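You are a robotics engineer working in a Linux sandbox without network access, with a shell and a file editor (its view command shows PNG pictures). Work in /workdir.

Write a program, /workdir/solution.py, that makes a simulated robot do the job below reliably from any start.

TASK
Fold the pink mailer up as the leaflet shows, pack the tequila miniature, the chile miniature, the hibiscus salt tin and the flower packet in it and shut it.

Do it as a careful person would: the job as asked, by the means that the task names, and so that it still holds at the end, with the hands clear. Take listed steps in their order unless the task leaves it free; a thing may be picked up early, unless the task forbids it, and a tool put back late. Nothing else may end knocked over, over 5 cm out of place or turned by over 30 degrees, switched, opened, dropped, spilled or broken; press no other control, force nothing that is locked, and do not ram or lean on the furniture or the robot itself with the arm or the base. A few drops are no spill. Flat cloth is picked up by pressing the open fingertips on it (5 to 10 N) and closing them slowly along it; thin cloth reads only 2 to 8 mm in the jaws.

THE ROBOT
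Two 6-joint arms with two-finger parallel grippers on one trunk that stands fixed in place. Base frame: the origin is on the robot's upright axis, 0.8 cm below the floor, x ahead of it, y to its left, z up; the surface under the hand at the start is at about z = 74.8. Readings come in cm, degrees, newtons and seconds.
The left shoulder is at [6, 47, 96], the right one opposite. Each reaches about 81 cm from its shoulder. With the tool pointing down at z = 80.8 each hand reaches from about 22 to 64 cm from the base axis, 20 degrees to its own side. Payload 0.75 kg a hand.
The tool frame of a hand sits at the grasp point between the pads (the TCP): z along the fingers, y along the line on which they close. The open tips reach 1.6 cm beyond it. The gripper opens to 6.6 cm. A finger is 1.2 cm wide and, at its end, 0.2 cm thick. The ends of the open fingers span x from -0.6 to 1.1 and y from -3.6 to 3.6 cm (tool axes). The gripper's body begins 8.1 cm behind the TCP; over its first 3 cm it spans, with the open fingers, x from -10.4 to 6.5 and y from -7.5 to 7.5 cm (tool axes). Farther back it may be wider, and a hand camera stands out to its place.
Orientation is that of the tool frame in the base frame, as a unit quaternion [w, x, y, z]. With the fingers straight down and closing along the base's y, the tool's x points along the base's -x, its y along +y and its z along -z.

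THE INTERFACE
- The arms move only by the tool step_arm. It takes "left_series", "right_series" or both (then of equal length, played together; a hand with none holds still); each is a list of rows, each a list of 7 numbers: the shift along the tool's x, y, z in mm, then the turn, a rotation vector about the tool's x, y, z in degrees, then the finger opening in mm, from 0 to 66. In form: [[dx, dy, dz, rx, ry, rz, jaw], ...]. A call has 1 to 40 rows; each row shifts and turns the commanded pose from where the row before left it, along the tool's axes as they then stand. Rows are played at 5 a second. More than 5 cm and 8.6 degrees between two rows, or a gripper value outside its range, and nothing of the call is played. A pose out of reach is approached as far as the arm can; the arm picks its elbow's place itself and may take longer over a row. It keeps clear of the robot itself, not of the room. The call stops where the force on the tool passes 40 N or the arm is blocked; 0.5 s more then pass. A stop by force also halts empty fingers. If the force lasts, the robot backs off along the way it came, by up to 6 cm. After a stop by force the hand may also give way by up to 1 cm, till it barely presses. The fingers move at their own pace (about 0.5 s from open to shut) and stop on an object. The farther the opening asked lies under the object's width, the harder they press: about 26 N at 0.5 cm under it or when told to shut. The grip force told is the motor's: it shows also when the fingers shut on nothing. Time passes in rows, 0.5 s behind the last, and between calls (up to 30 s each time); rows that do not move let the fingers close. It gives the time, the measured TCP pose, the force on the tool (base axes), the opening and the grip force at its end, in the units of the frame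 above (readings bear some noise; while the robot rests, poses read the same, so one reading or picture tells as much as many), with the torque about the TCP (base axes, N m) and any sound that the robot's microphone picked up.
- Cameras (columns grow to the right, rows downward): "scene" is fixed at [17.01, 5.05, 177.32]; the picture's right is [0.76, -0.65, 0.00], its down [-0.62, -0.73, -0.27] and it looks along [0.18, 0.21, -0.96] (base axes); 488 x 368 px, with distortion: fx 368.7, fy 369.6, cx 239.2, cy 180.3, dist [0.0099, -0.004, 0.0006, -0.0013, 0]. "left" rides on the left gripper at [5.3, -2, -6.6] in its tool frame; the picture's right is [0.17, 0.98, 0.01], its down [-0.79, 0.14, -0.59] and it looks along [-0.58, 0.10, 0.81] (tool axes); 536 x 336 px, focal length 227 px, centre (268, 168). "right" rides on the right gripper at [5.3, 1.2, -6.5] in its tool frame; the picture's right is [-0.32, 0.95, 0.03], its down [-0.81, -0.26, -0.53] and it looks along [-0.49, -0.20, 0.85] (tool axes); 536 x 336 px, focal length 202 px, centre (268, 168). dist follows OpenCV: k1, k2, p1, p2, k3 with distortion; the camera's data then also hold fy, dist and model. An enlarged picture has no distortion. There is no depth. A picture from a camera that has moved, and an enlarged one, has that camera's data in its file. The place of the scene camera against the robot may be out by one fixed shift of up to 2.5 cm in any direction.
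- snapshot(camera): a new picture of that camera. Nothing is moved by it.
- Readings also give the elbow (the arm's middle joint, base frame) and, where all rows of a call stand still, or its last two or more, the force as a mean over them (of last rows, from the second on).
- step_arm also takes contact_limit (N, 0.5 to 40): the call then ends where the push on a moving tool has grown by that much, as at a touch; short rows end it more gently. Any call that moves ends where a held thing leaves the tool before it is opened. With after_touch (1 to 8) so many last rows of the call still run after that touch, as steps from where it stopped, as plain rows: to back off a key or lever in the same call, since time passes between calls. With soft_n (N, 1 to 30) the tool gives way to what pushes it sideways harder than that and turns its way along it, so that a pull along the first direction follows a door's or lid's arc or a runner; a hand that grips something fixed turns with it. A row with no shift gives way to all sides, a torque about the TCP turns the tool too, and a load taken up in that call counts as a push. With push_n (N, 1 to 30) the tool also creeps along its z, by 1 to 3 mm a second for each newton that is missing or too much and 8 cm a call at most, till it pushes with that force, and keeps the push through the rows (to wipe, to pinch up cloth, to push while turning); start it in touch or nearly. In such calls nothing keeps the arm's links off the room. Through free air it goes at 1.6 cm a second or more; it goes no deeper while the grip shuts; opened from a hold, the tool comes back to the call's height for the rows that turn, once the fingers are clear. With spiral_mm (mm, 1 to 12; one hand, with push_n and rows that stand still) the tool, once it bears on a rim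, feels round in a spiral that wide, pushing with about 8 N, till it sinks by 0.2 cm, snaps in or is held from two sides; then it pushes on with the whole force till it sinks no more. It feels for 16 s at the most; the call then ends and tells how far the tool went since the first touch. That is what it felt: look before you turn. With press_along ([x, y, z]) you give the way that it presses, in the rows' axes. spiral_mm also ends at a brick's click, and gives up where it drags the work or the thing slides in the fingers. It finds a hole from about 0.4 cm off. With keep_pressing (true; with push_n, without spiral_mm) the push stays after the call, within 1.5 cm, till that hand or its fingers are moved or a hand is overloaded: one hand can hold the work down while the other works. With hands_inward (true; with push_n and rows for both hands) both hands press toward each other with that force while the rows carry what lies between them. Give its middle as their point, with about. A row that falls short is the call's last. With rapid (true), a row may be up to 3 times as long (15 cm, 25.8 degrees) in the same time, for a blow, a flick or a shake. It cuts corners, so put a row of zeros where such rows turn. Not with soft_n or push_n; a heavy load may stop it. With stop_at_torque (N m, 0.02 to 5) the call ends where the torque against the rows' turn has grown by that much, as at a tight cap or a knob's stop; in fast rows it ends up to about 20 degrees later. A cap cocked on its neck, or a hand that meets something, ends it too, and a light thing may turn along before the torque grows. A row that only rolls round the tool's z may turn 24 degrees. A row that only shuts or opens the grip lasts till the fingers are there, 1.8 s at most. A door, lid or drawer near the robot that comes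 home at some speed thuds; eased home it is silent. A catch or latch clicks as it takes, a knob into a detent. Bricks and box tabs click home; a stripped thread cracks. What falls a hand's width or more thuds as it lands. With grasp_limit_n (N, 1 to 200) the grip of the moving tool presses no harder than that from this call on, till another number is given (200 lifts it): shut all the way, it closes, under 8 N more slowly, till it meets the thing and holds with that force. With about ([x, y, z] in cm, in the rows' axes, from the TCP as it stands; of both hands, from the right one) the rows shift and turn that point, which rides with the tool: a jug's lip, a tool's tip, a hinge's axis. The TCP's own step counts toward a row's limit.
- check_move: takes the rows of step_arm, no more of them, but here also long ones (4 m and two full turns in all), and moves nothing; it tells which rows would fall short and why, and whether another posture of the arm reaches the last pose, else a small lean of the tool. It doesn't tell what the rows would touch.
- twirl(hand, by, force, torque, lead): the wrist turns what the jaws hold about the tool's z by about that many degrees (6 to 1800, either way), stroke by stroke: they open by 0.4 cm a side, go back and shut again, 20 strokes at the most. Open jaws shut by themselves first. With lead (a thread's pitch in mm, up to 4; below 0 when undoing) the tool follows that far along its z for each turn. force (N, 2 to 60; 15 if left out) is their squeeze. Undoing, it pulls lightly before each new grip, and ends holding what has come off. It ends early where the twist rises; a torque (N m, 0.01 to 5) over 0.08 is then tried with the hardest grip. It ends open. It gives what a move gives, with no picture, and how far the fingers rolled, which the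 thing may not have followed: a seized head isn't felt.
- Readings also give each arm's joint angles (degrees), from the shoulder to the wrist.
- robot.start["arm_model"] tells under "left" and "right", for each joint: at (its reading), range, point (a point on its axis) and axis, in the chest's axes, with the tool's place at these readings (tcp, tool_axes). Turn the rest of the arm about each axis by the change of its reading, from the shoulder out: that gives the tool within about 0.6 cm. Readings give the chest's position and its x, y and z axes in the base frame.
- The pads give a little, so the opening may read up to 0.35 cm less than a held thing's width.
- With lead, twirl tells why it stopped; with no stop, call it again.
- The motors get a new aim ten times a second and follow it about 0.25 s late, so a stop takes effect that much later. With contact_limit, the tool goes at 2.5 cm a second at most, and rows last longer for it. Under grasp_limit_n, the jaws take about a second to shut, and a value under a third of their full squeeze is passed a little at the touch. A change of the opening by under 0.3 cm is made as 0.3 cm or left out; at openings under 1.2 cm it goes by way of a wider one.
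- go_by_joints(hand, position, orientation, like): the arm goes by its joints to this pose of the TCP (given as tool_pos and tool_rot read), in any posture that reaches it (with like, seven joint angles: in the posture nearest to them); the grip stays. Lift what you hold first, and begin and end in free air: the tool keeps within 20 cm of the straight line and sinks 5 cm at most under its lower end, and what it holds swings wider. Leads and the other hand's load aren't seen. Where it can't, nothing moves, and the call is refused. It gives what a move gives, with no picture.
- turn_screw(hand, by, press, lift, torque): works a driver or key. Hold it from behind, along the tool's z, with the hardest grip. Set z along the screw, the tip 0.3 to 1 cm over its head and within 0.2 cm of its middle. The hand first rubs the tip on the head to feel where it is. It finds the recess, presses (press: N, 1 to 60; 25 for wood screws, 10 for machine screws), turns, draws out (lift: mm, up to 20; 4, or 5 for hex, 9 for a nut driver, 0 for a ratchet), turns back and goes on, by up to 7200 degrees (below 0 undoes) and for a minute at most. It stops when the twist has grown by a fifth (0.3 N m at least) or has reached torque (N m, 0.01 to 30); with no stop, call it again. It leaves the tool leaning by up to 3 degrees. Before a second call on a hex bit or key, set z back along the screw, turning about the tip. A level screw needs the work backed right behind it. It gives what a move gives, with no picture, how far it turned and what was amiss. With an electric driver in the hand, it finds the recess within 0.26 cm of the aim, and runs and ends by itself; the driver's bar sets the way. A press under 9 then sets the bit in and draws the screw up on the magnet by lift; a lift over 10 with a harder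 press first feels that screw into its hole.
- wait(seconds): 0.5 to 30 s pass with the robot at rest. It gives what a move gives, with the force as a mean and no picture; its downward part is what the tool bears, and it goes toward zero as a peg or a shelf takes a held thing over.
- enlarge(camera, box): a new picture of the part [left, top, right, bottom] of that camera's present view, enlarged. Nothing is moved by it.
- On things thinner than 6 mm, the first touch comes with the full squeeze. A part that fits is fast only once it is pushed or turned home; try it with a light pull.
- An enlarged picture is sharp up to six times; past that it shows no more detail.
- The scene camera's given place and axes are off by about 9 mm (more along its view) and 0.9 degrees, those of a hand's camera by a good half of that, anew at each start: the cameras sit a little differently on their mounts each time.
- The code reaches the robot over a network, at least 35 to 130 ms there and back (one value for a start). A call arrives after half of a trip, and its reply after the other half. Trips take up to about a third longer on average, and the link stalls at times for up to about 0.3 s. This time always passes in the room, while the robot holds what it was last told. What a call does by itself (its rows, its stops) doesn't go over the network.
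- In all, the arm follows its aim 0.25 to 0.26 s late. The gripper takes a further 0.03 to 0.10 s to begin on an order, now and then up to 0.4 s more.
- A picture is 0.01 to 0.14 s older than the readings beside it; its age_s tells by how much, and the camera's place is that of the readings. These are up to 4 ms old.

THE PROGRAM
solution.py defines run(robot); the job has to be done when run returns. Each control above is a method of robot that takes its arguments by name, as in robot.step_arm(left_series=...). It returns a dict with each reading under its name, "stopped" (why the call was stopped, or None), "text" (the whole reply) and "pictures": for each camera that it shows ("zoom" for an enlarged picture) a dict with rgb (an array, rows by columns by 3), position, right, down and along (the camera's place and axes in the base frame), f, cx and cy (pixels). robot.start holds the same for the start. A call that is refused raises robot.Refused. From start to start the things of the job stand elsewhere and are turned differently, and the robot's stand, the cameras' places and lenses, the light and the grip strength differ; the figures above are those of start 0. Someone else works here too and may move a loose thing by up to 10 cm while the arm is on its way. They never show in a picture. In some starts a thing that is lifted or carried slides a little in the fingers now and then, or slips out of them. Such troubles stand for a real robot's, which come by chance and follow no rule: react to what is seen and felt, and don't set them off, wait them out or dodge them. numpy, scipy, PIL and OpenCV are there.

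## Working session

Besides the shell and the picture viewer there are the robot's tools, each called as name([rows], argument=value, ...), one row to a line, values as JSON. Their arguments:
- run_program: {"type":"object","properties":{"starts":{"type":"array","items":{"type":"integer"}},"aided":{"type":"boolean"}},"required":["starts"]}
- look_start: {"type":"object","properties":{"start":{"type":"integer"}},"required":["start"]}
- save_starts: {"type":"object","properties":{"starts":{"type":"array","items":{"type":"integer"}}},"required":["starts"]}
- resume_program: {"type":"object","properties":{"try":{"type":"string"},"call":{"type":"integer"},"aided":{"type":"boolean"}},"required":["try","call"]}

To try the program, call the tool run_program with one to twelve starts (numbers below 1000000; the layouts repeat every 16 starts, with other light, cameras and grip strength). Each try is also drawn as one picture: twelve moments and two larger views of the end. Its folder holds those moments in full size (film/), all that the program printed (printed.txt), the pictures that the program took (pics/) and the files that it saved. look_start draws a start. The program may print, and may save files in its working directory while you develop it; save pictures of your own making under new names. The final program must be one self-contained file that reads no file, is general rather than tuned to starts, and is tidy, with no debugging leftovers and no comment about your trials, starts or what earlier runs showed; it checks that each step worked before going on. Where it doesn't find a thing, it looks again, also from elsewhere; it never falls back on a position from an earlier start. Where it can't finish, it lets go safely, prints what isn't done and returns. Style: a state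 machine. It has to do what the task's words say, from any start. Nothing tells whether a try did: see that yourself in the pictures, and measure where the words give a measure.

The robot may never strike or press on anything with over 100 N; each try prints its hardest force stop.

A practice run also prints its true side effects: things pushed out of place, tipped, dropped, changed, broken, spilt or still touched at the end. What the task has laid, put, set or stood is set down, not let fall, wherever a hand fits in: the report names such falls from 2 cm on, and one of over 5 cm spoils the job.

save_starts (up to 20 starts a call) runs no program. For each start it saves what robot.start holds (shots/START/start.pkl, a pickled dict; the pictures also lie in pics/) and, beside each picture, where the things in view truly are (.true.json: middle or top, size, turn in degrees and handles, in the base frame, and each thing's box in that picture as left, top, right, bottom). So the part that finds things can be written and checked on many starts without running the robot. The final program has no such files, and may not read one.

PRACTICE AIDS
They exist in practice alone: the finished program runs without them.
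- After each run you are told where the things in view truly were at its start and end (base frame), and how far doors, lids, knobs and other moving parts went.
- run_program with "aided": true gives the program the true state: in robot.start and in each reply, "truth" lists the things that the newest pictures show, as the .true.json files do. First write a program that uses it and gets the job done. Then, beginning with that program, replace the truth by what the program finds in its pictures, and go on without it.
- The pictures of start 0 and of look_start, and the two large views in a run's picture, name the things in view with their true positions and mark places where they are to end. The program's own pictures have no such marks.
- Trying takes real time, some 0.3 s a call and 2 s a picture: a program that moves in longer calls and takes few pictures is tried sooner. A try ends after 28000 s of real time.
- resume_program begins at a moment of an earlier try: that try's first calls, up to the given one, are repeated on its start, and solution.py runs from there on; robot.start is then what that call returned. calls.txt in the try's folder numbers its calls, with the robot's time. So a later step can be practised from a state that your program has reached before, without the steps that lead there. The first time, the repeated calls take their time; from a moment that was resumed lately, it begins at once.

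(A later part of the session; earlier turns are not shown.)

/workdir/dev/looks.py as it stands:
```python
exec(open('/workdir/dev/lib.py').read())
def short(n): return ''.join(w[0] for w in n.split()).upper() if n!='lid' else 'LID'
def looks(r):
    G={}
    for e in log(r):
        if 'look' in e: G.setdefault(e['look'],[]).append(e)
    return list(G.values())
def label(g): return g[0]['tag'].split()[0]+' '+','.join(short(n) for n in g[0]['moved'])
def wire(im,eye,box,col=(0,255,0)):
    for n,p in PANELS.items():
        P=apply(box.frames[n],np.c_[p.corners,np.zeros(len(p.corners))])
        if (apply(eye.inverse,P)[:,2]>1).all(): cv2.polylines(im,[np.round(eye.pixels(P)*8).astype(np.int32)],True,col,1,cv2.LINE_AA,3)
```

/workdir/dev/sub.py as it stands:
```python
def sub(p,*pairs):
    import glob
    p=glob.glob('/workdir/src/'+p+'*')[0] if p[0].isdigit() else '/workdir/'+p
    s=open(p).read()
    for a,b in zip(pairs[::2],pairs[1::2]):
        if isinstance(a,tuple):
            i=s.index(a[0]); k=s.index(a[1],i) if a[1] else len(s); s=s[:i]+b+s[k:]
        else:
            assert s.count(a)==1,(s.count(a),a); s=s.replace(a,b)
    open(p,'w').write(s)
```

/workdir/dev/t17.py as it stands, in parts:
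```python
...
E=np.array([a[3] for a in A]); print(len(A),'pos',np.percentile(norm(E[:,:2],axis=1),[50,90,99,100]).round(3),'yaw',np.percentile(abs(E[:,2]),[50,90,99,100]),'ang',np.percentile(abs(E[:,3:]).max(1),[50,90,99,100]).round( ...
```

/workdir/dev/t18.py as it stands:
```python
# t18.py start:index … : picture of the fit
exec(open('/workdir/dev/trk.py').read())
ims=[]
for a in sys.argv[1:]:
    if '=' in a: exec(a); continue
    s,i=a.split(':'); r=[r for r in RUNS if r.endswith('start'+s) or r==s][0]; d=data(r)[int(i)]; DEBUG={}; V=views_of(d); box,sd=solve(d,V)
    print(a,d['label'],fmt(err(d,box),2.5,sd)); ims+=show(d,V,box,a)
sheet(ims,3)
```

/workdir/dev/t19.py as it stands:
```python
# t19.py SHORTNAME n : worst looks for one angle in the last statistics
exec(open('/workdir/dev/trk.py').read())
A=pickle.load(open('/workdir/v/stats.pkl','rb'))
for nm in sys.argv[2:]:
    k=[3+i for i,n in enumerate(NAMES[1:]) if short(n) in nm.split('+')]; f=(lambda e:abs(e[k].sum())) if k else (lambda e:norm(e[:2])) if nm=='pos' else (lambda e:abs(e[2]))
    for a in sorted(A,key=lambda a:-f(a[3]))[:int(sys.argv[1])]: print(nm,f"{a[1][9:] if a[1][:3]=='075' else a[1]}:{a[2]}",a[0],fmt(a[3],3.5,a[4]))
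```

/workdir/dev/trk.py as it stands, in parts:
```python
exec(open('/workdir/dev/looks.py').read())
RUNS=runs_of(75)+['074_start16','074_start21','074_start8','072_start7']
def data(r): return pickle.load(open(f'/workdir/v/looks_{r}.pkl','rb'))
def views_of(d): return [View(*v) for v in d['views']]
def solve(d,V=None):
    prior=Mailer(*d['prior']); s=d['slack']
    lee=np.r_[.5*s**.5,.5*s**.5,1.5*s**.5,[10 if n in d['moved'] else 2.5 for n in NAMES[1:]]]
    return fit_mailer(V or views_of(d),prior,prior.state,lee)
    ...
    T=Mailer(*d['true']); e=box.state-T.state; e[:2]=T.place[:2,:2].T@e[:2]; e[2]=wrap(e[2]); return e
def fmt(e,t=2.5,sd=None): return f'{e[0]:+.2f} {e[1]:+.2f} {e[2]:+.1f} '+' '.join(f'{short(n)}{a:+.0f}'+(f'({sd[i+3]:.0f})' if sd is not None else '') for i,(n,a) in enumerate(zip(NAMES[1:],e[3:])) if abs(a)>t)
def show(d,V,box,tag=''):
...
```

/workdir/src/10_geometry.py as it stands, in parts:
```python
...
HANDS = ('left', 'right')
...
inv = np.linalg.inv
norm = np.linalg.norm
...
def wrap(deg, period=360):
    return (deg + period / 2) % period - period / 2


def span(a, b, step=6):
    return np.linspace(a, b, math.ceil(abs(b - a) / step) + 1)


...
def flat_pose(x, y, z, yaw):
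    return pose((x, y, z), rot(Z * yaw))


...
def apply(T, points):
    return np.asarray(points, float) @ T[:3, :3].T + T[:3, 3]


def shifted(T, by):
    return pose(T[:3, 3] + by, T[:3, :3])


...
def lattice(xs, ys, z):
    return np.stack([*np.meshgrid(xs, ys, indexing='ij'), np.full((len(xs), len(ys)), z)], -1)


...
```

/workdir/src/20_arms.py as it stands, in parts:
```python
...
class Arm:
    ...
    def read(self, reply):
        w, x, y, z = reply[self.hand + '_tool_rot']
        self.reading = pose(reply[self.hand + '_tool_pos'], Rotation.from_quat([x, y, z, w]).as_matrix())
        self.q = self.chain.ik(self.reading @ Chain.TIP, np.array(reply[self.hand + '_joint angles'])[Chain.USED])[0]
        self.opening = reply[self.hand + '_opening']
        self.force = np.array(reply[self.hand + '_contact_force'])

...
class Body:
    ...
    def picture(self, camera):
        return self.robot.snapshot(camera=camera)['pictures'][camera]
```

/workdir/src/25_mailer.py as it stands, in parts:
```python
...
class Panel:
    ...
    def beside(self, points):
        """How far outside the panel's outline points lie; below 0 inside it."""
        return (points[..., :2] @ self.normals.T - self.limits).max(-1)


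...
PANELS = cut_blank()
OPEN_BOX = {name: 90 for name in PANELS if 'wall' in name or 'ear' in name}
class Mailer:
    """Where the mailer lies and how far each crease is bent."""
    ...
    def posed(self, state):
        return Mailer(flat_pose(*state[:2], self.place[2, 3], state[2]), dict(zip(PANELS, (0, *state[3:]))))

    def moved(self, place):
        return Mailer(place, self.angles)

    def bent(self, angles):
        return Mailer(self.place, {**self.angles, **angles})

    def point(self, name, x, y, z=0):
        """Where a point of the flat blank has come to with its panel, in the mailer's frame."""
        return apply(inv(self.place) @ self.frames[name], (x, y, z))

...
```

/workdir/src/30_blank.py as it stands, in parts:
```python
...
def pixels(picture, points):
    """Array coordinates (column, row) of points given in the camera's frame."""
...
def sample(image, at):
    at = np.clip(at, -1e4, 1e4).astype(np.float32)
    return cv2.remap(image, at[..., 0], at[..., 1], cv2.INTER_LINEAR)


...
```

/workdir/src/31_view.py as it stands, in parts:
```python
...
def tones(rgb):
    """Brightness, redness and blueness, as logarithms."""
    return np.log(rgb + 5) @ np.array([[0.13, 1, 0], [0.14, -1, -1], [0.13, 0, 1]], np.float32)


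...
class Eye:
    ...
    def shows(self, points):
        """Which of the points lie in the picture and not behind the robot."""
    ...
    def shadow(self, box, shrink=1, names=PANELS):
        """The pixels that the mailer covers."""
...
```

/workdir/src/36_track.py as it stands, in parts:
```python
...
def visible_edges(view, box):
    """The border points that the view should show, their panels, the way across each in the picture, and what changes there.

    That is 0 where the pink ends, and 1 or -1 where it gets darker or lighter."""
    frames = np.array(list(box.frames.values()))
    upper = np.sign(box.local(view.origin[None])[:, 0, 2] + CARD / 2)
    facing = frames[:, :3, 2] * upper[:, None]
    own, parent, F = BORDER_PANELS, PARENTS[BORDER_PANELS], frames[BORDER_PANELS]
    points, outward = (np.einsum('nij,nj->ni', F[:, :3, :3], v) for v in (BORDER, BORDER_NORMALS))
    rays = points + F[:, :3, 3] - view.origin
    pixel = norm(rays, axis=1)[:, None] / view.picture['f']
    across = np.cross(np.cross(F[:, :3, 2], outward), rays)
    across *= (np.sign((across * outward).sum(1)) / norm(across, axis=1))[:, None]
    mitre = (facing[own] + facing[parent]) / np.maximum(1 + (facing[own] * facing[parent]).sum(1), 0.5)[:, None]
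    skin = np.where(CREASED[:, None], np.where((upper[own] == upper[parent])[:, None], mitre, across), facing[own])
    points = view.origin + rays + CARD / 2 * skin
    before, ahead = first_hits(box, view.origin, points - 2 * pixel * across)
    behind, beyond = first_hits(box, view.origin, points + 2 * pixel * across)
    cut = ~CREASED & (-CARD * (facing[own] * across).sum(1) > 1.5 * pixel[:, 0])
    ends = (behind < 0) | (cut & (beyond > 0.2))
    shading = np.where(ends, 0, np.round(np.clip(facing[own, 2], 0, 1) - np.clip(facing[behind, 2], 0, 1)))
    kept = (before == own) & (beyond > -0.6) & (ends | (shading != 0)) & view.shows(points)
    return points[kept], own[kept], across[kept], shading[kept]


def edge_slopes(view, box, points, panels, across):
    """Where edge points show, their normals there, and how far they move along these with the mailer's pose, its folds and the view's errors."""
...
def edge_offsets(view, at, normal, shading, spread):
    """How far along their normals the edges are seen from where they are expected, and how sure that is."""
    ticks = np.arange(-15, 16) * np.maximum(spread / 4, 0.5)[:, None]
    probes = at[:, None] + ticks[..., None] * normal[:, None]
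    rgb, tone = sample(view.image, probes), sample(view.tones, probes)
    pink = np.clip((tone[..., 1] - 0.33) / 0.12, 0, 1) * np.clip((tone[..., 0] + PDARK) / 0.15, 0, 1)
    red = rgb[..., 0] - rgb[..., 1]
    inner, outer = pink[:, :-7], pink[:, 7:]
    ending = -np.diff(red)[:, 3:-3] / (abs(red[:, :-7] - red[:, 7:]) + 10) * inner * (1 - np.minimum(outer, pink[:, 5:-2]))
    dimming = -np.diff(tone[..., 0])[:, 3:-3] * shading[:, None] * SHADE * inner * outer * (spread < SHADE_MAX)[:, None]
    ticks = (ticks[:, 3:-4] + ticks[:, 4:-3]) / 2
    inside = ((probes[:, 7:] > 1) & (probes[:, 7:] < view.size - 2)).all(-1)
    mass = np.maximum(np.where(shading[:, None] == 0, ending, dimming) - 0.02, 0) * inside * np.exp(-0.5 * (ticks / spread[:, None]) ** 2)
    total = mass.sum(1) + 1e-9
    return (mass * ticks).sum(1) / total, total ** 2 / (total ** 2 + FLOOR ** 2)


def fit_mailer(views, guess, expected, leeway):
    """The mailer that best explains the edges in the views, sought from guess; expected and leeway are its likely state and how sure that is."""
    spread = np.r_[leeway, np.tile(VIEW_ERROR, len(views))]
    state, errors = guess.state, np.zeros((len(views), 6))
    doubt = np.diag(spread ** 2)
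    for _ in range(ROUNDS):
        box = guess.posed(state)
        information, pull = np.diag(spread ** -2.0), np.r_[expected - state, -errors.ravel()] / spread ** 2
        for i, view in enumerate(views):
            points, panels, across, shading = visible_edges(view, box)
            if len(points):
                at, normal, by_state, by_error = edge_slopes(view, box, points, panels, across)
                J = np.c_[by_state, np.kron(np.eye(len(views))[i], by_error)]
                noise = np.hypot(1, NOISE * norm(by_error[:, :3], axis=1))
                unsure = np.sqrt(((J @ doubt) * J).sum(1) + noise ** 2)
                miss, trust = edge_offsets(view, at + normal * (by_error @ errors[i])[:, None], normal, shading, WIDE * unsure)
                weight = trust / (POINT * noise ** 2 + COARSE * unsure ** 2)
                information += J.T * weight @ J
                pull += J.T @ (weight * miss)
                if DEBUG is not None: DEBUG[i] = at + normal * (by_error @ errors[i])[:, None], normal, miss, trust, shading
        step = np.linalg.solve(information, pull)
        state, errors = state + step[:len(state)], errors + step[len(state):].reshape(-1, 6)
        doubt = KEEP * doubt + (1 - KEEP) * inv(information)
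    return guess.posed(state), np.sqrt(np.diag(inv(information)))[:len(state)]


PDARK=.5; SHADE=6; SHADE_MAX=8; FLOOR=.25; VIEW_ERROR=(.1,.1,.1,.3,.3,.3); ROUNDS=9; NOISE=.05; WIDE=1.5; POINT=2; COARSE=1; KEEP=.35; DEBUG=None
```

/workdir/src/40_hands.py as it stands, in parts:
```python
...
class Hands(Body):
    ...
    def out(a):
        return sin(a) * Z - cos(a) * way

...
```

View /workdir/v/a.png

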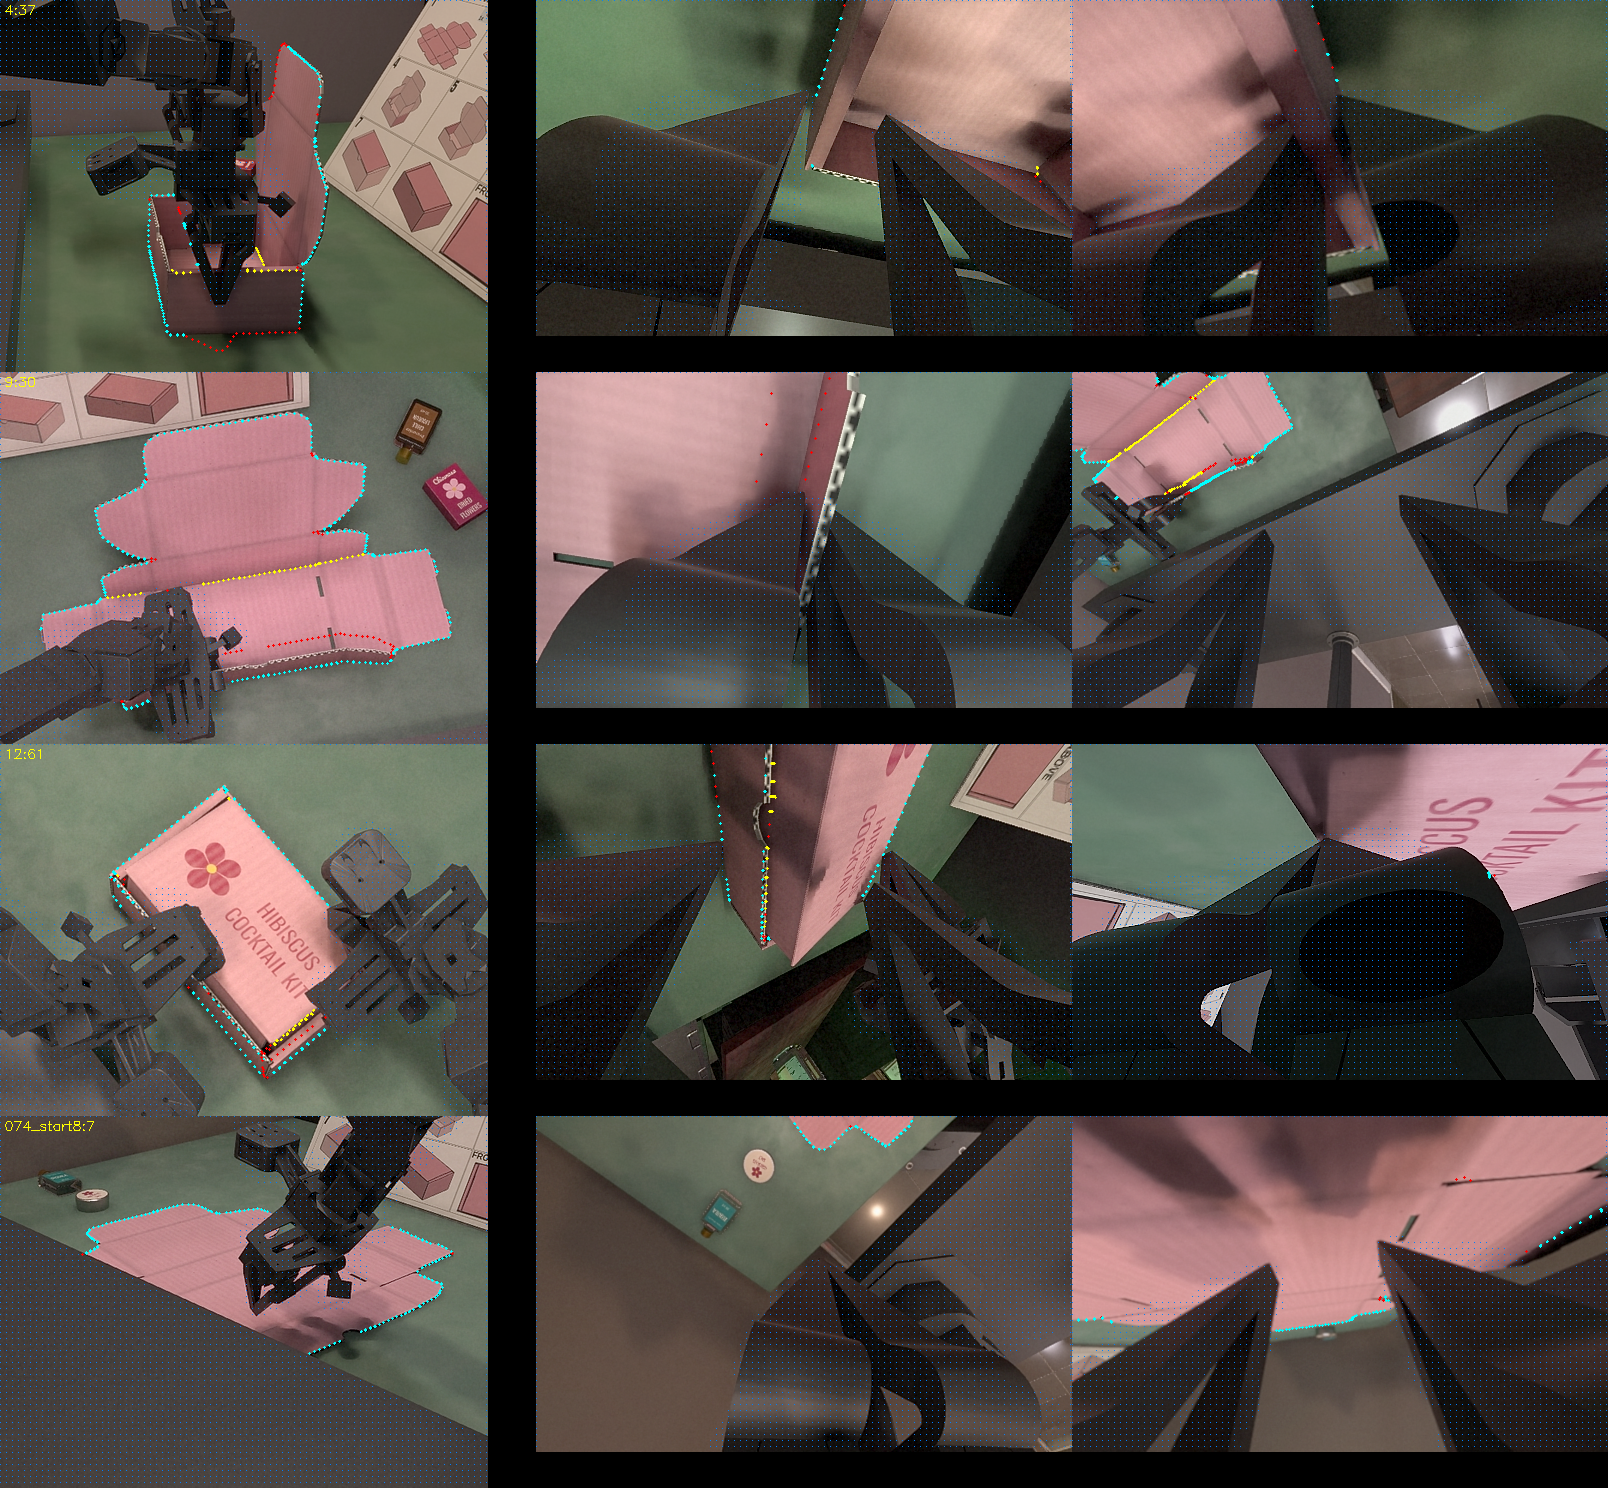

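```bash
cd /workdir && python3 - <<'EOF'
exec(open('dev/sub.py').read())
sub('36','''(ends | (shading != 0)) & view.shows(points)''','''(ends | (shading != 0)) & (apply(view.inverse, points)[:, 2] > 1.5)
    kept &= sample(view.clear, view.pixels(points)[None])[0] > 0''',
'''    inside = ((probes[:, 7:] > 1) & (probes[:, 7:] < view.size - 2)).all(-1)
''','''    clear = sample(view.clear, probes[:, 4:-3])
''','''* inside * np.exp''','''* clear * np.exp''',
('def fit_mailer','PDARK='),'''def fit_mailer(views, guess, doubt, expected, leeway):
    """Fit the mailer to the edges in the views, from a guess that may be off by doubt; its state should be within leeway of expected.

    Gives the merit of the fit, the share of its edges that were found, and the mailer."""
    spread, doubt = (np.r_[sizes, np.tile(VIEW_ERROR, len(views))] for sizes in (leeway, doubt))
    state, errors, doubt = guess.state, np.zeros((len(views), 6)), np.diag(doubt ** 2)
    for _ in range(ROUNDS):
        box, found = guess.posed(state), [[0]]
        strain = np.r_[wrap(expected - state), -errors.ravel()] / spread
        stiffness = 1 / (1 + strain ** 2 / 9)
        information, pull = np.diag(stiffness / spread ** 2), stiffness * strain / spread
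        for i, view in enumerate(views):
            points, panels, across, shading = visible_edges(view, box)
            if len(points):
                at, normal, by_state, by_error = edge_slopes(view, box, points, panels, across)
                J = np.c_[by_state, np.kron(np.eye(len(views))[i], by_error)]
                noise = np.hypot(1, NOISE * norm(by_error[:, :3], axis=1))
                unsure = np.sqrt(((J @ doubt) * J).sum(1) + noise ** 2)
                miss, trust = edge_offsets(view, at + normal * (by_error @ errors[i])[:, None], normal, shading, WIDE * unsure)
                weight = trust / (POINT * noise ** 2 + COARSE * unsure ** 2)
                information += J.T * weight @ J
                pull += J.T @ (weight * miss)
                found.append(trust / (1 + (miss / noise / TIGHT) ** 2))
                if DEBUG is not None: DEBUG[i] = at + normal * (by_error @ errors[i])[:, None], normal, miss, trust, shading
        step = np.linalg.solve(information + DAMP * inv(doubt), pull)
        state, errors = state + step[:len(state)], errors + step[len(state):].reshape(-1, 6)
        doubt = KEEP * doubt + (1 - KEEP) * inv(information + inv(doubt))
    found = np.concatenate(found)
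    return (found - PENALTY).sum() - PRIOR * np.log1p(strain ** 2 / 9).sum(), found.mean(), guess.posed(state)


def clear_pixels(view, box):
    """Where the robot does not hide things as far off as the mailer."""
    u, v = (np.arange(1.5, size, 4) - view.picture[centre] for size, centre in zip(view.size, ('cx', 'cy')))
    rays = lattice(u, v, view.picture['f']).transpose(1, 0, 2)
    points = rays * (norm(view.origin - box.place[:3, 3]) + 5) / norm(rays, axis=2)[..., None]
    return cv2.resize(view.shows(apply(inv(view.inverse), points)).astype(np.uint8), None, fx=4, fy=4)


def search_mailer(views, box):
    """The mailer moved to where its faces best cover what is pink."""
    flat = lattice(np.arange(-22, 23, 2.2), np.arange(-11, 29, 2.2), 0).reshape(-1, 3)
    points = np.vstack([apply(inv(box.place) @ box.frames[name], flat[panel.beside(flat) < 0]) for name, panel in PANELS.items()])
    shifts = lattice(*[np.arange(-15, 16.0)] * 2, 0).reshape(-1, 1, 3)
    signs = [view.clear * ((view.tones[..., 1] > 0.45) & (view.tones[..., 0] > -0.3)) - np.float32(2) * (view.tones[..., 1] < 0.1) for view in views]

    def best(turn):
        place = box.place @ flat_pose(0, 0, 0, turn)
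        cover = sum(sample(sign * view.clear, view.pixels(apply(place, points) + shifts)).sum(1) for view, sign in zip(views, signs))
        return cover.max(), turn, shifted(place, shifts[cover.argmax(), 0])

    return box.moved(max(map(best, range(-60, 61, 5)))[2])


def track_mailer(views, box, leeway, loose):
    """The share of the mailer's edges that were found, and the mailer as it is; the loose creases may be bent by any angle."""
    def best(fits, guesses, most):
        return max(fits + [fit_mailer(views, guess, np.minimum(leeway, most), box.state, leeway) for guess in guesses], key=lambda fit: fit[0])

    for view in views:
        view.clear = clear_pixels(view, box)
    near = np.r_[0.2, 0.2, 0.6, np.full(len(NAMES) - 1, NEAR)]
    fit = best(best([], [box], near), [box], 99)
    if fit[1] < LOST:
        fit = best([fit], [search_mailer(views, box)], 99)
    for name in loose:
        fit = best([fit], [fit[2].bent({name: angle}) for angle in range(0, 150, 3 * NEAR)], near)
    return fit


TIGHT=1.5; DAMP=.1; PENALTY=.35; PRIOR=9; NEAR=4; LOST=.5; ''')
sub('dev/trk.py',('def solve','def err'),'''SIG=1.5; NAMED=8; SCAN=True; FIRM=.4
def solve(d,V=None):
    prior=Mailer(*d['prior']); s=d['slack']; A=prior.angles; moved=dict(d['moved'])
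    done=[h for h in HANDS if A[h+' inner wall']>75]
    firm=[n for n in OPEN_BOX if any(n.startswith(h) for h in done) or (done and n in('front wall','back wall'))]
    lee=np.r_[.5*s**.5,.5*s**.5,1.5*s**.5,[FIRM if n in firm else NAMED if n in moved or s==5 else SIG for n in NAMES[1:]]]
    V=V or views_of(d); m,share,box=track_mailer(V,prior,lee,[n for n in moved if n not in firm and SCAN])
    if DEBUG is not None: fit_mailer(V,box,lee*.1,prior.state,lee)
    return box,share
''',"""+(f'({sd[i+3]:.0f})' if sd is not None else '') for i,(n,a) in enumerate(zip(NAMES[1:],e[3:])) if abs(a)>t)""",""" for i,(n,a) in enumerate(zip(NAMES[1:],e[3:])) if abs(a)>t)+f' ({sd:.2f})'""")
EOF
export OMP_NUM_THREADS=1 OPENBLAS_NUM_THREADS=1; python3 dev/t17.py SCAN=False worst=1 | tail -1; python3 dev/t19.py 4 FW LID pos; python3 dev/t19.py 2 yaw LLW RLW TF RFE LFE RBE LBE ROW LOW
```

```text
multiprocessing.pool.RemoteTraceback: 
"""
Traceback (most recent call last):
  File "/workdir/dev/t17.py", line 9, in one
    if re.search(only,d['label']): box,sd=solve(d); out.append((d['label'],r,i,err(d,box),sd))
                                          ~~~~~^^^
  File "<string>", line 11, in solve
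  File "<string>", line 1045, in track_mailer
  File "<string>", line 1040, in best
TypeError: can only concatenate tuple (not "list") to tuple
"""

The above exception was the direct cause of the following exception:

Traceback (most recent call last):
  File "/workdir/dev/t17.py", line 12, in <module>
    A=sum(mp.Pool(2).map(one,R),[]); pickle.dump(A,open('/workdir/v/stats.pkl','wb')); S=collections.OrderedDict()
          ~~~~~~~~~~~~~~^^^^^^^
TypeError: can only concatenate tuple (not "list") to tuple
Traceback (most recent call last):
  File "/workdir/dev/t19.py", line 6, in <module>
    for a in sorted(A,key=lambda a:-f(a[3]))[:int(sys.argv[1])]: print(nm,f"{a[1][9:] if a[1][:3]=='075' else a[1]}:{a[2]}",a[0],fmt(a[3],3.5,a[4]))
                                                                                                                                 ~~~^^^^^^^^^^^^^^^
  File "<string>", line 16, in fmt
TypeError: unsupported format string passed to numpy.ndarray.__format__
Traceback (most recent call last):
  File "/workdir/dev/t19.py", line 6, in <module>
    for a in sorted(A,key=lambda a:-f(a[3]))[:int(sys.argv[1])]: print(nm,f"{a[1][9:] if a[1][:3]=='075' else a[1]}:{a[2]}",a[0],fmt(a[3],3.5,a[4]))
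                                                                                                                                 ~~~^^^^^^^^^^^^^^^
  File "<string>", line 16, in fmt
TypeError: unsupported format string passed to numpy.ndarray.__format__
```

```bash
cd /workdir && sed -i 's/best(best(\[\], \[box\], near), \[box\], 99)/best([best([], [box], near)], [box], 99)/' src/36_track.py; export OMP_NUM_THREADS=1 OPENBLAS_NUM_THREADS=1; python3 dev/t17.py SCAN=False worst=1 | tail -1 && python3 dev/t19.py 4 FW LID pos && python3 dev/t19.py 2 yaw LLW RLW TF RFE LFE RBE LBE ROW LOW
```

```text
840 pos [0.09 0.17 0.25 0.33] yaw [0.12 0.3  0.59 0.71] ang [ 1.   6.6 15.2 71.2] 120s
FW 13:31 recover  -0.28 -0.06 -0.3 FW-71 RFE-13 (0.22)
FW 15:17 back_wall FW +0.02 -0.10 -0.2 FW+13 LFE-12 LBE+4 RFE-12 (0.48)
FW 18:18 back_wall FW +0.06 -0.07 -0.2 FW+12 LFE-14 LBE+5 RFE-13 (0.45)
FW 4:15 back_wall FW +0.05 -0.09 +0.2 FW+11 LFE-13 RFE-12 (0.48)
LID 072_start7:13 back_wall BW,LID,FW -0.08 -0.11 +0.1 FW+4 LID+7 LFE-4 (0.47)
LID 10:55 shut LID -0.01 -0.02 +0.1 LID-4 (0.68)
LID 18:56 shut LID +0.11 +0.07 -0.0 LID-4 (0.66)
LID 4:14 back_wall BW,LID +0.10 -0.03 +0.0  (0.62)
pos 4:11 front_wall FW -0.01 -0.33 -0.4 LFE+6 RFE+4 (0.58)
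pos 4:19 haul  +0.30 +0.10 -0.1  (0.68)
pos 074_start8:19 front_wall FW -0.08 -0.29 -0.1  (0.64)
pos 074_start21:11 front_wall FW -0.07 -0.29 +0.3  (0.62)
yaw 074_start16:61 hold_hinge  +0.21 -0.09 +0.7  (0.67)
yaw 074_start16:60 tuck LID +0.08 -0.11 +0.7  (0.64)
LLW 15:50 wings LID,LLW,RLW +0.14 +0.04 -0.1 LLW-12 RLW-4 (0.57)
LLW 16:50 wings LID,LLW,RLW +0.05 -0.01 +0.1 LLW-11 RLW-10 (0.56)
RLW 16:50 wings LID,LLW,RLW +0.05 -0.01 +0.1 LLW-11 RLW-10 (0.56)
RLW 13:71 wings LID,LLW,RLW +0.01 +0.01 +0.0 RLW-7 (0.45)
TF 4:43 recover  -0.06 +0.01 -0.3 TF+4 (0.63)
TF 12:58 tuck LID -0.02 +0.06 +0.3 TF-4 (0.67)
RFE 9:24 back_wall FW +0.00 -0.11 +0.1 LFE-15 RFE-14 (0.53)
RFE 13:39 back_wall FW -0.07 +0.04 +0.1 FW+6 LFE-13 LBE+5 RFE-13 (0.49)
LFE 9:24 back_wall FW +0.00 -0.11 +0.1 LFE-15 RFE-14 (0.53)
LFE 18:18 back_wall FW +0.06 -0.07 -0.2 FW+12 LFE-14 LBE+5 RFE-13 (0.45)
RBE 074_start8:23 back_wall BW,LID -0.02 +0.14 -0.6 LFE+4 RFE+4 RBE+8 (0.54)
RBE 072_start7:23 fold_ear RBE -0.04 -0.02 -0.2 RBE-7 (0.73)
LBE 074_start8:24 back_wall FW -0.06 -0.08 +0.1 LFE-12 LBE+8 RFE-12 (0.39)
LBE 13:39 back_wall FW -0.07 +0.04 +0.1 FW+6 LFE-13 LBE+5 RFE-13 (0.49)
ROW 072_start7:25 raise_side ROW -0.05 -0.01 -0.1 ROW+11 RWT-14 RIW-14 (0.49)
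ROW 074_start16:38 raise_side ROW,RWT,RIW +0.07 +0.08 +0.2 RWT+5 (0.64)
LOW 072_start7:33 raise_side LOW -0.10 +0.05 +0.2 LOW+8 LWT-19 LIW-11 (0.43)
LOW 074_start8:12 place  -0.14 -0.21 -0.4 LOW-4 (0.77)
```

```bash
cd /workdir && python3 dev/t18.py 15:50 13:31 4:19
```

```text
15:50 wings LID,LLW,RLW +0.15 +0.04 -0.1 LLW-11 RLW-4 (0.57)
13:31 recover  -0.28 -0.06 -0.3 FW-71 RFE-13 (0.22)
4:19 haul  +0.30 +0.10 -0.1  (0.68)
```

View /workdir/v/a.png

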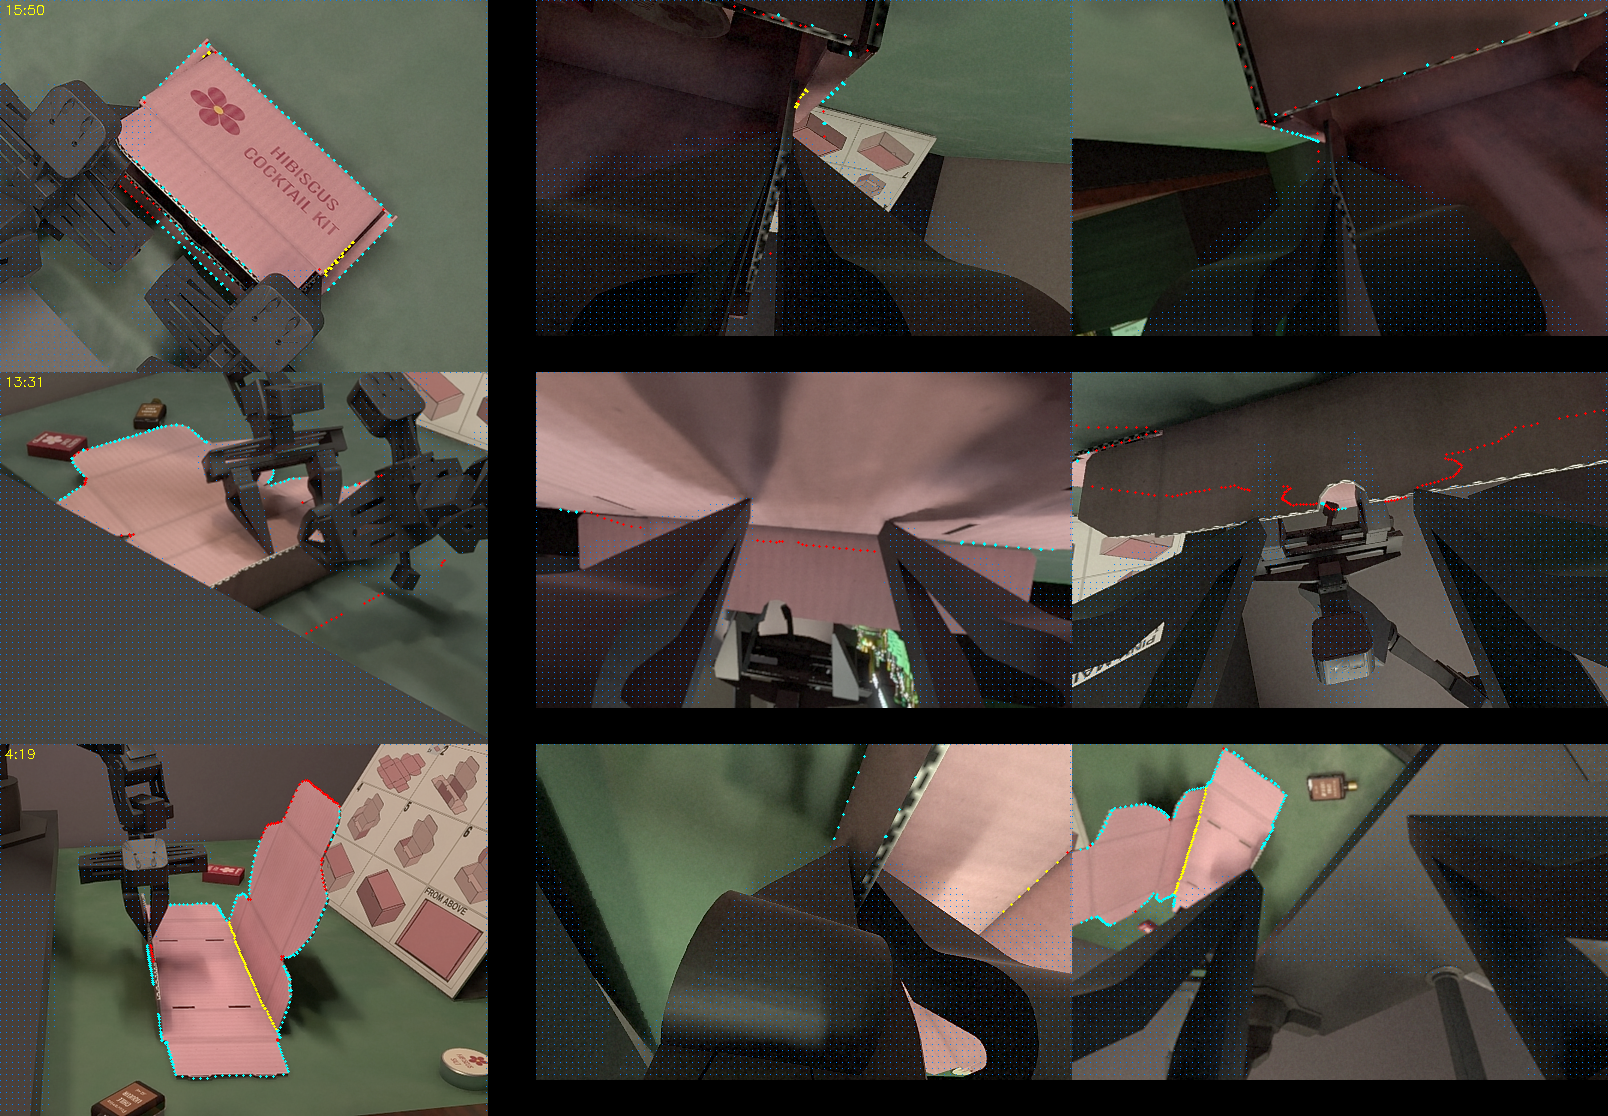

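```bash
cd /workdir && python3 - <<'EOF'
exec(open('dev/sub.py').read())
sub('36',("    pink = np.clip((tone","    ticks = (ticks[:, 3:-4]"),'''    red, inner, outer = rgb[..., 0] - rgb[..., 1], tone[:, :-7, 1], np.minimum(tone[:, 7:, 1], tone[:, 5:-2, 1])
    ending = (-np.diff(red)[:, 3:-3] / (abs(red[:, :-7] - red[:, 7:]) + SOFT)
              * ramp(inner, *G1) * ramp(inner - outer, *G2) * ramp(outer, *G3) * ramp(tone[:, :-7, 0], *G4))
    dimming = -np.diff(tone[..., 0])[:, 3:-3] * SHADE * ramp(np.minimum(inner, outer), 0.3, 0.42) * (shading * (spread < SHADE_MAX))[:, None]
''','PDARK=.5;','SOFT=5; G1=(.15,.45); G2=(.06,.18); G3=(.6,.45); G4=(-.8,-.5);')
sub('10','''def span(''','''def ramp(x, a, b):
    """From 0 at a to 1 at b."""
    return np.clip((x - a) / (b - a), 0, 1)


def span(''')
sub('dev/trk.py',"""    done=[h""","""    L=d['label']; ears=[h+' front ear' for h in HANDS]
    if L=='front_wall FW' and moved['front wall']>140: moved.update({'front wall':143,**dict.fromkeys(ears,-5)})
    if L=='back_wall FW': moved.update({'front wall':86,**dict.fromkeys(ears,0)})
    if L=='wings LID,LLW,RLW': moved={'lid':48}
    if L in('steady BW','front_ear FW'): moved={}
    if s==5: moved={n:A[n] for n in NAMES[1:]}
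    prior=prior.bent(moved)
    done=[h""","+['074_start16','074_start21','074_start8','072_start7']","+['074_start16','074_start21','074_start8']")
sub('dev/t17.py',"'%.0fs'","'share',np.percentile([a[4] for a in A],[0,1,10,50]),'%.0fs'")
EOF
export OMP_NUM_THREADS=1 OPENBLAS_NUM_THREADS=1; python3 dev/t17.py SCAN=False LOST=0 | cut -c1-150
```

```text
explore  13 0.15 0.06 0.1 
place  28 0.25 0.25 0.5 
haul  82 0.38 0.29 0.5 FW-1..+4
lift_lid  16 0.14 0.26 0.3 
raise_edge LID 30 0.09 0.24 0.3 
front_wall  17 0.08 0.14 0.3 
raise_edge FW 29 0.14 0.24 0.3 
front_wall FW 26 0.15 0.27 0.3 LFE-3..+4
back_wall  13 0.17 0.13 0.3 LFE+1..+5 RFE+0..+4
back_wall BW,LID 26 0.25 0.19 0.5 LFE-0..+4 RFE+1..+5 RBE-3..+8
back_wall FW 13 0.07 0.08 0.4 FW-4..+1 LFE-8..+1 LBE+0..+8
turn  39 0.25 0.14 0.2 
front_ear FW 26 0.24 0.12 0.3 
fold_ear RFE 13 0.13 0.10 0.4 RFE-5..+1
steady BW 13 0.12 0.14 0.3 
fold_ear RBE 13 0.15 0.10 0.2 RBE-4..-0
raise_edge RWT,RIW 13 0.14 0.15 0.2 RWT-6..+3 RIW-2..+9
raise_side ROW,RWT,RIW 13 0.22 0.13 0.2 RWT-12..+4 RIW-6..+13
raise_side ROW,RWT,RIW,R 13 0.08 0.13 0.3 RFE-9..+1 RBE+2..+11 RWT-18..-2 RIW+2..+18
roll_side RWT,RIW,FW,BW 13 0.07 0.10 0.4 RFE+1..+4
roll_side RWT,RIW 13 0.09 0.11 0.4 RWT-8..+2 RIW-2..+7
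steady  13 0.11 0.11 0.6 
fold_ear LFE 13 0.13 0.13 0.6 LFE-4..+5
fold_ear LBE 13 0.09 0.17 0.7 
raise_edge LWT,LIW 15 0.09 0.13 0.6 LWT-7..+10 LIW-8..+9
raise_side LOW,LWT,LIW 13 0.10 0.13 0.5 LWT-10..+11 LIW-12..+11
raise_side LOW,LWT,LIW,L 13 0.06 0.09 0.6 LFE-6..+16 LBE+0..+12 LWT-15..+10 LIW-11..+16
roll_side LWT,LIW,FW,BW 13 0.07 0.12 0.3 
roll_side LWT,LIW 13 0.06 0.10 0.4 LWT-7..+2 LIW-2..+6
shift_box  13 0.15 0.14 0.2 
pack  65 0.18 0.15 0.4 
wings  13 0.16 0.10 0.2 
wings LID,LLW,RLW 13 0.17 0.06 0.5 
tuck  13 0.17 0.10 0.5 
tuck LID 13 0.17 0.15 0.7 
hold_hinge  13 0.21 0.11 0.8 
tuck LID,TF 13 0.22 0.10 0.3 
shut LID,TF 13 0.16 0.09 0.5 
shut LID 13 0.14 0.09 0.4 LID-5..+1
recover  38 0.27 0.17 0.6 FW-68..+1 TF-1..+5 LFE-3..+12 RFE-13..+1
788 pos [0.09 0.16 0.26 0.39] yaw [0.12 0.31 0.59 0.76] ang [ 1.   5.5 15.6 67.6] share [0.23 0.55 0.67 0.76] 96s
```

```bash
cd /workdir && export OMP_NUM_THREADS=1 OPENBLAS_NUM_THREADS=1; python3 dev/t17.py "only='[A-Z]'" | cut -c1-150; python3 - <<'EOF'
exec(open('/workdir/dev/trk.py').read())
A=pickle.load(open('/workdir/v/stats.pkl','rb')); D={r:[(d['true']) for d in data(r)] for r in RUNS}; out={}
for L,r,i,e,s in A:
    if L.startswith('raise_edge'):
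        T=Mailer(*D[r][i]); E=T.posed(T.state+np.r_[0,0,0,e[3:]]); k=L.split()[1]
        p={'LID':('tuck flap',0,29.2),'FW':('front wall',3,-12.08),'RWT,RIW':('right inner wall',22.7,0),'LWT,LIW':('left inner wall',-22.7,0)}[k]
        out.setdefault(k,[]).append(E.point(*p)[2]-T.point(*p)[2])
for k,v in out.items(): print(k,np.percentile(v,[0,10,50,90,100]))
EOF
```

```text
raise_edge LID 30 0.09 0.24 0.3 
raise_edge FW 29 0.14 0.24 0.3 
front_wall FW 26 0.15 0.27 0.3 LFE-3..+4
back_wall BW,LID 26 0.25 0.19 0.5 LID-3..+4 LFE-0..+4 RFE+1..+5 RBE-3..+8
back_wall FW 13 0.07 0.08 0.4 FW-4..+1 LFE-8..+1 LBE+0..+8
front_ear FW 26 0.24 0.12 0.3 
fold_ear RFE 13 0.13 0.10 0.4 RFE-10..+1
steady BW 13 0.12 0.14 0.3 
fold_ear RBE 13 0.15 0.10 0.3 RBE-4..-0
raise_edge RWT,RIW 13 0.14 0.15 0.2 RWT-6..+3 RIW-2..+9
raise_side ROW,RWT,RIW 13 0.17 0.13 0.2 RWT-12..+4 RIW-6..+13
raise_side ROW,RWT,RIW,R 13 0.07 0.13 0.3 RFE-5..+1 RBE-5..+12 RWT-18..-2 RIW+2..+19
roll_side RWT,RIW,FW,BW 13 0.07 0.10 0.4 RFE+1..+4
roll_side RWT,RIW 13 0.09 0.11 0.4 RWT-8..+2 RIW-2..+7
fold_ear LFE 13 0.10 0.14 0.6 LFE-6..-0
fold_ear LBE 13 0.09 0.17 0.7 
raise_edge LWT,LIW 15 0.09 0.13 0.6 LWT-7..+10 LIW-8..+9
raise_side LOW,LWT,LIW 13 0.10 0.13 0.5 LWT-10..+11 LIW-12..+11
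raise_side LOW,LWT,LIW,L 13 0.06 0.09 0.6 LFE-6..+16 LBE-5..+12 LWT-15..+9 LIW-11..+16
roll_side LWT,LIW,FW,BW 13 0.07 0.12 0.3 
roll_side LWT,LIW 13 0.06 0.10 0.4 LWT-7..+2 LIW-2..+6
wings LID,LLW,RLW 13 0.17 0.06 0.5 LID-1..+11
tuck LID 13 0.17 0.15 0.7 
tuck LID,TF 13 0.22 0.10 0.3 
shut LID,TF 13 0.16 0.09 0.5 
shut LID 13 0.16 0.09 0.4 LID-3..+8
412 pos [0.09 0.16 0.24 0.29] yaw [0.14 0.37 0.61 0.72] ang [ 1.6  9.  17.1 18.8] share [0.45 0.55 0.65 0.75] 424s
LID [-0.04 -0.    0.02  0.14  0.18]
FW [-0.02  0.    0.05  0.16  0.18]
RWT,RIW [0.07 0.1  0.15 0.21 0.27]
LWT,LIW [0.03 0.06 0.19 0.31 0.36]
```

```bash
cd /workdir && python3 - <<'EOF'
exec(open('dev/sub.py').read())
sub('dev/trk.py',"def data(r): return pickle.load(open(f'/workdir/v/looks_{r}.pkl','rb'))","""STALE=False
def data(r):
    D=pickle.load(open(f'/workdir/v/looks_{r}.pkl','rb'))
    for a,b in zip(D,D[1:]): b['before']=a['true'][1]
    return D""","    prior=prior.bent(moved)\n","    if STALE: moved={n:d['before'][n] for n in moved}\n    prior=prior.bent(moved)\n")
EOF
export OMP_NUM_THREADS=1 OPENBLAS_NUM_THREADS=1; python3 dev/t19.py 4 LID; python3 dev/t17.py "only='fold_ear|back_wall [BF]|front_wall F|raise_side|tuck L|shut|wings L'" STALE=True "runs=[4,9,10,11,12,13,8,21]" | cut -c1-150
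```

```text
LID 074_start21:47 wings LID,LLW,RLW +0.13 -0.05 +0.5 LID+11 (0.48)
LID 6:55 shut LID -0.16 +0.01 +0.4 LID+8 (0.78)
LID 11:15 back_wall BW,LID -0.00 -0.04 -0.2 LID+4 (0.56)
LID 16:56 shut LID +0.07 +0.05 +0.4  (0.71)
front_wall FW 16 0.15 0.13 0.4 FW-97..+0 LFE-3..+16 RFE-1..+4
back_wall BW,LID 16 0.25 0.19 0.5 LID-1..+5 LFE-0..+4 RFE+0..+5 RBE-3..+8
back_wall FW 8 0.07 0.09 0.4 FW-1..+57 LFE-14..+0 LBE+1..+8 RFE-15..+1
fold_ear RFE 8 0.13 0.06 0.3 RFE-94..+0
fold_ear RBE 8 0.15 0.10 0.3 
raise_side ROW,RWT,RIW 8 0.23 0.12 0.2 RWT-8..+4 RIW-5..+8
raise_side ROW,RWT,RIW,R 8 0.09 0.12 0.4 RFE-5..+1 RBE-5..+6 ROW-0..+14 RWT-35..-13 RIW+13..+28
fold_ear LFE 8 0.08 0.13 0.5 LFE-91..-41
fold_ear LBE 8 0.06 0.16 0.6 LBE-74..+0
raise_side LOW,LWT,LIW 8 0.08 0.13 0.4 LWT-4..+3 LIW-3..+4
raise_side LOW,LWT,LIW,L 8 0.04 0.10 0.6 LFE-7..+13 LBE-5..-3 LWT-39..-4 LIW+2..+22
wings LID,LLW,RLW 8 0.13 0.06 0.5 LID-1..+11
tuck LID 8 0.17 0.11 0.6 
tuck LID,TF 8 0.21 0.05 0.3 TF-34..-0
shut LID,TF 8 0.14 0.09 0.5 LID-0..+15 TF-14..-1
shut LID 8 0.10 0.09 0.4 LID-5..+2
144 pos [0.08 0.14 0.24 0.25] yaw [0.14 0.39 0.57 0.63] ang [ 2.8 55.7 94.4 97.5] share [0.45 0.48 0.6  0.71] 213s
```

```bash
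cd /workdir && python3 - <<'EOF'
exec(open('dev/sub.py').read())
sub('36',('def clear_pixels','def search_mailer'),'','''    signs = [view.clear * ((view.tones[..., 1] > 0.45) & (view.tones[..., 0] > -0.3)) - np.float32(2) * (view.tones[..., 1] < 0.1) for view in views]
''','','''sum(sample(sign * view.clear, view.pixels(apply(place, points) + shifts)).sum(1) for view, sign in zip(views, signs))''',
'''sum(sample(view.signs, view.pixels(apply(place, points) + shifts)).sum(1) for view in views)''',
'''        view.clear = clear_pixels(view, box)''','''        view.focus(box)''',
'''    return (found - PENALTY).sum() - PRIOR * np.log1p(strain ** 2 / 9).sum(), found.mean(), guess.posed(state)''',
'''    merit = (found - PENALTY).sum() + REGION * sum(view.cover(box) for view in views) - np.minimum(PRIOR * np.log1p(strain ** 2 / 9), CAP).sum()
    return merit, found.mean(), guess.posed(state)''','TIGHT=','REGION=.4; CAP=10; TIGHT=')
open('src/31_view.py','a').write('''
    def focus(self, box):
        """Mark the pixels in which the robot does not hide the mailer, and those of them that are surely pink or surely table."""
        self.distance = norm(self.origin - box.place[:3, 3]) + 5
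        u, v = (np.arange(1.5, size, 4) - self.picture[centre] for size, centre in zip(self.size, ('cx', 'cy')))
        rays = lattice(u, v, self.picture['f']).transpose(1, 0, 2)
        shown = self.shows(apply(inv(self.inverse), rays * self.distance / norm(rays, axis=2)[..., None]))
        self.clear = cv2.resize(shown.astype(np.uint8), self.size.astype(int))
        bright, red, _ = cv2.split(self.tones.astype(np.float32))
        self.signs = self.clear * (ramp(red, 0.42, 0.5) * ramp(bright, -0.4, -0.25) - ramp(red, 0.15, 0.08))

    def cover(self, box):
        """How much pink the mailer covers, less how much table, in square centimetres."""
        return (self.shadow(box) * self.signs).sum() * (self.distance / self.picture['f']) ** 2
''')
sub('dev/trk.py',"    if L=='wings LID,LLW,RLW': moved={'lid':48}\n    if L in('steady BW','front_ear FW'): moved={}\n    if s==5: moved={n:A[n] for n in NAMES[1:]}",
"""    if L=='tuck LID': prior=prior.bent({'lid':63,'tuck flap':4})
    if L in('steady BW','front_ear FW','wings LID,LLW,RLW','tuck LID'): moved={}
    if L.endswith('BE') and 'side' in L: moved={n:a for n,a in moved.items() if 'ear' not in n}
    if s==5: moved={n:A[n] for n in('front wall','back wall','lid')}
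    moved.update(FALSE)""","STALE=False","STALE=False; FALSE={}")
EOF
export OMP_NUM_THREADS=1 OPENBLAS_NUM_THREADS=1; python3 dev/t17.py "only='fold_ear|back_wall F|front_wall F|tuck LID,|shut'" STALE=True "runs=[4,9,10,11,12,13,8,21]" | cut -c1-150;  python3 dev/t17.py "only='^steady $'" "FALSE={'left front ear':88,'left back ear':88}";  python3 dev/t17.py "only='fold_ear|back_wall F|front_wall F|tuck LID,|shut|recover|raise_side'"
```

```text
front_wall FW 16 0.15 0.12 0.2 FW-94..+0 LFE-3..+16 RFE-1..+4
back_wall FW 8 0.07 0.09 0.4 FW-1..+57 LFE-14..+0 LBE+1..+8 RFE-15..+1
fold_ear RFE 8 0.11 0.06 0.3 RFE-11..+0
fold_ear RBE 8 0.15 0.10 0.3 
fold_ear LFE 8 0.07 0.14 0.5 LFE-73..-1
fold_ear LBE 8 0.06 0.16 0.6 
tuck LID,TF 8 0.21 0.05 0.3 TF-4..-0
shut LID,TF 8 0.15 0.09 0.5 TF-8..+5
shut LID 8 0.10 0.09 0.4 LID-5..+2
80 pos [0.08 0.15 0.19 0.22] yaw [0.12 0.3  0.54 0.63] ang [ 1.7 11.3 77.6 94.4] share [0.55 0.57 0.64 0.73] 84s
steady  13 0.11 0.11 0.6 LFE-1..+8
13 pos [0.07 0.12 0.14 0.14] yaw [0.17 0.31 0.56 0.59] ang [1.3 2.7 7.4 8. ] share [0.64 0.64 0.67 0.72] 19s
front_wall FW 26 0.15 0.27 0.3 LFE-3..+4
back_wall FW 13 0.07 0.08 0.4 FW-4..+1 LFE-8..+1 LBE+0..+8
fold_ear RFE 13 0.13 0.10 0.4 RFE-10..+1
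fold_ear RBE 13 0.15 0.10 0.3 RBE-5..-0
raise_side ROW,RWT,RIW 13 0.17 0.13 0.2 RWT-12..+4 RIW-6..+13
raise_side ROW,RWT,RIW,R 13 0.07 0.13 0.3 RWT-18..-2 RIW+2..+18
fold_ear LFE 13 0.10 0.14 0.6 LFE-6..-0
fold_ear LBE 13 0.09 0.17 0.7 
raise_side LOW,LWT,LIW 13 0.10 0.13 0.5 LWT-10..+11 LIW-12..+11
raise_side LOW,LWT,LIW,L 13 0.07 0.09 0.6 LWT-15..+9 LIW-11..+16
tuck LID,TF 13 0.22 0.10 0.3 
shut LID,TF 13 0.16 0.09 0.5 
shut LID 13 0.16 0.09 0.4 LID-3..+8
recover  38 0.20 0.17 0.3 TF-1..+5 LFE-3..+12
220 pos [0.09 0.15 0.22 0.29] yaw [0.12 0.36 0.6  0.71] ang [ 2.  11.6 17.5 18.4] share [0.44 0.56 0.64 0.74] 297s
```

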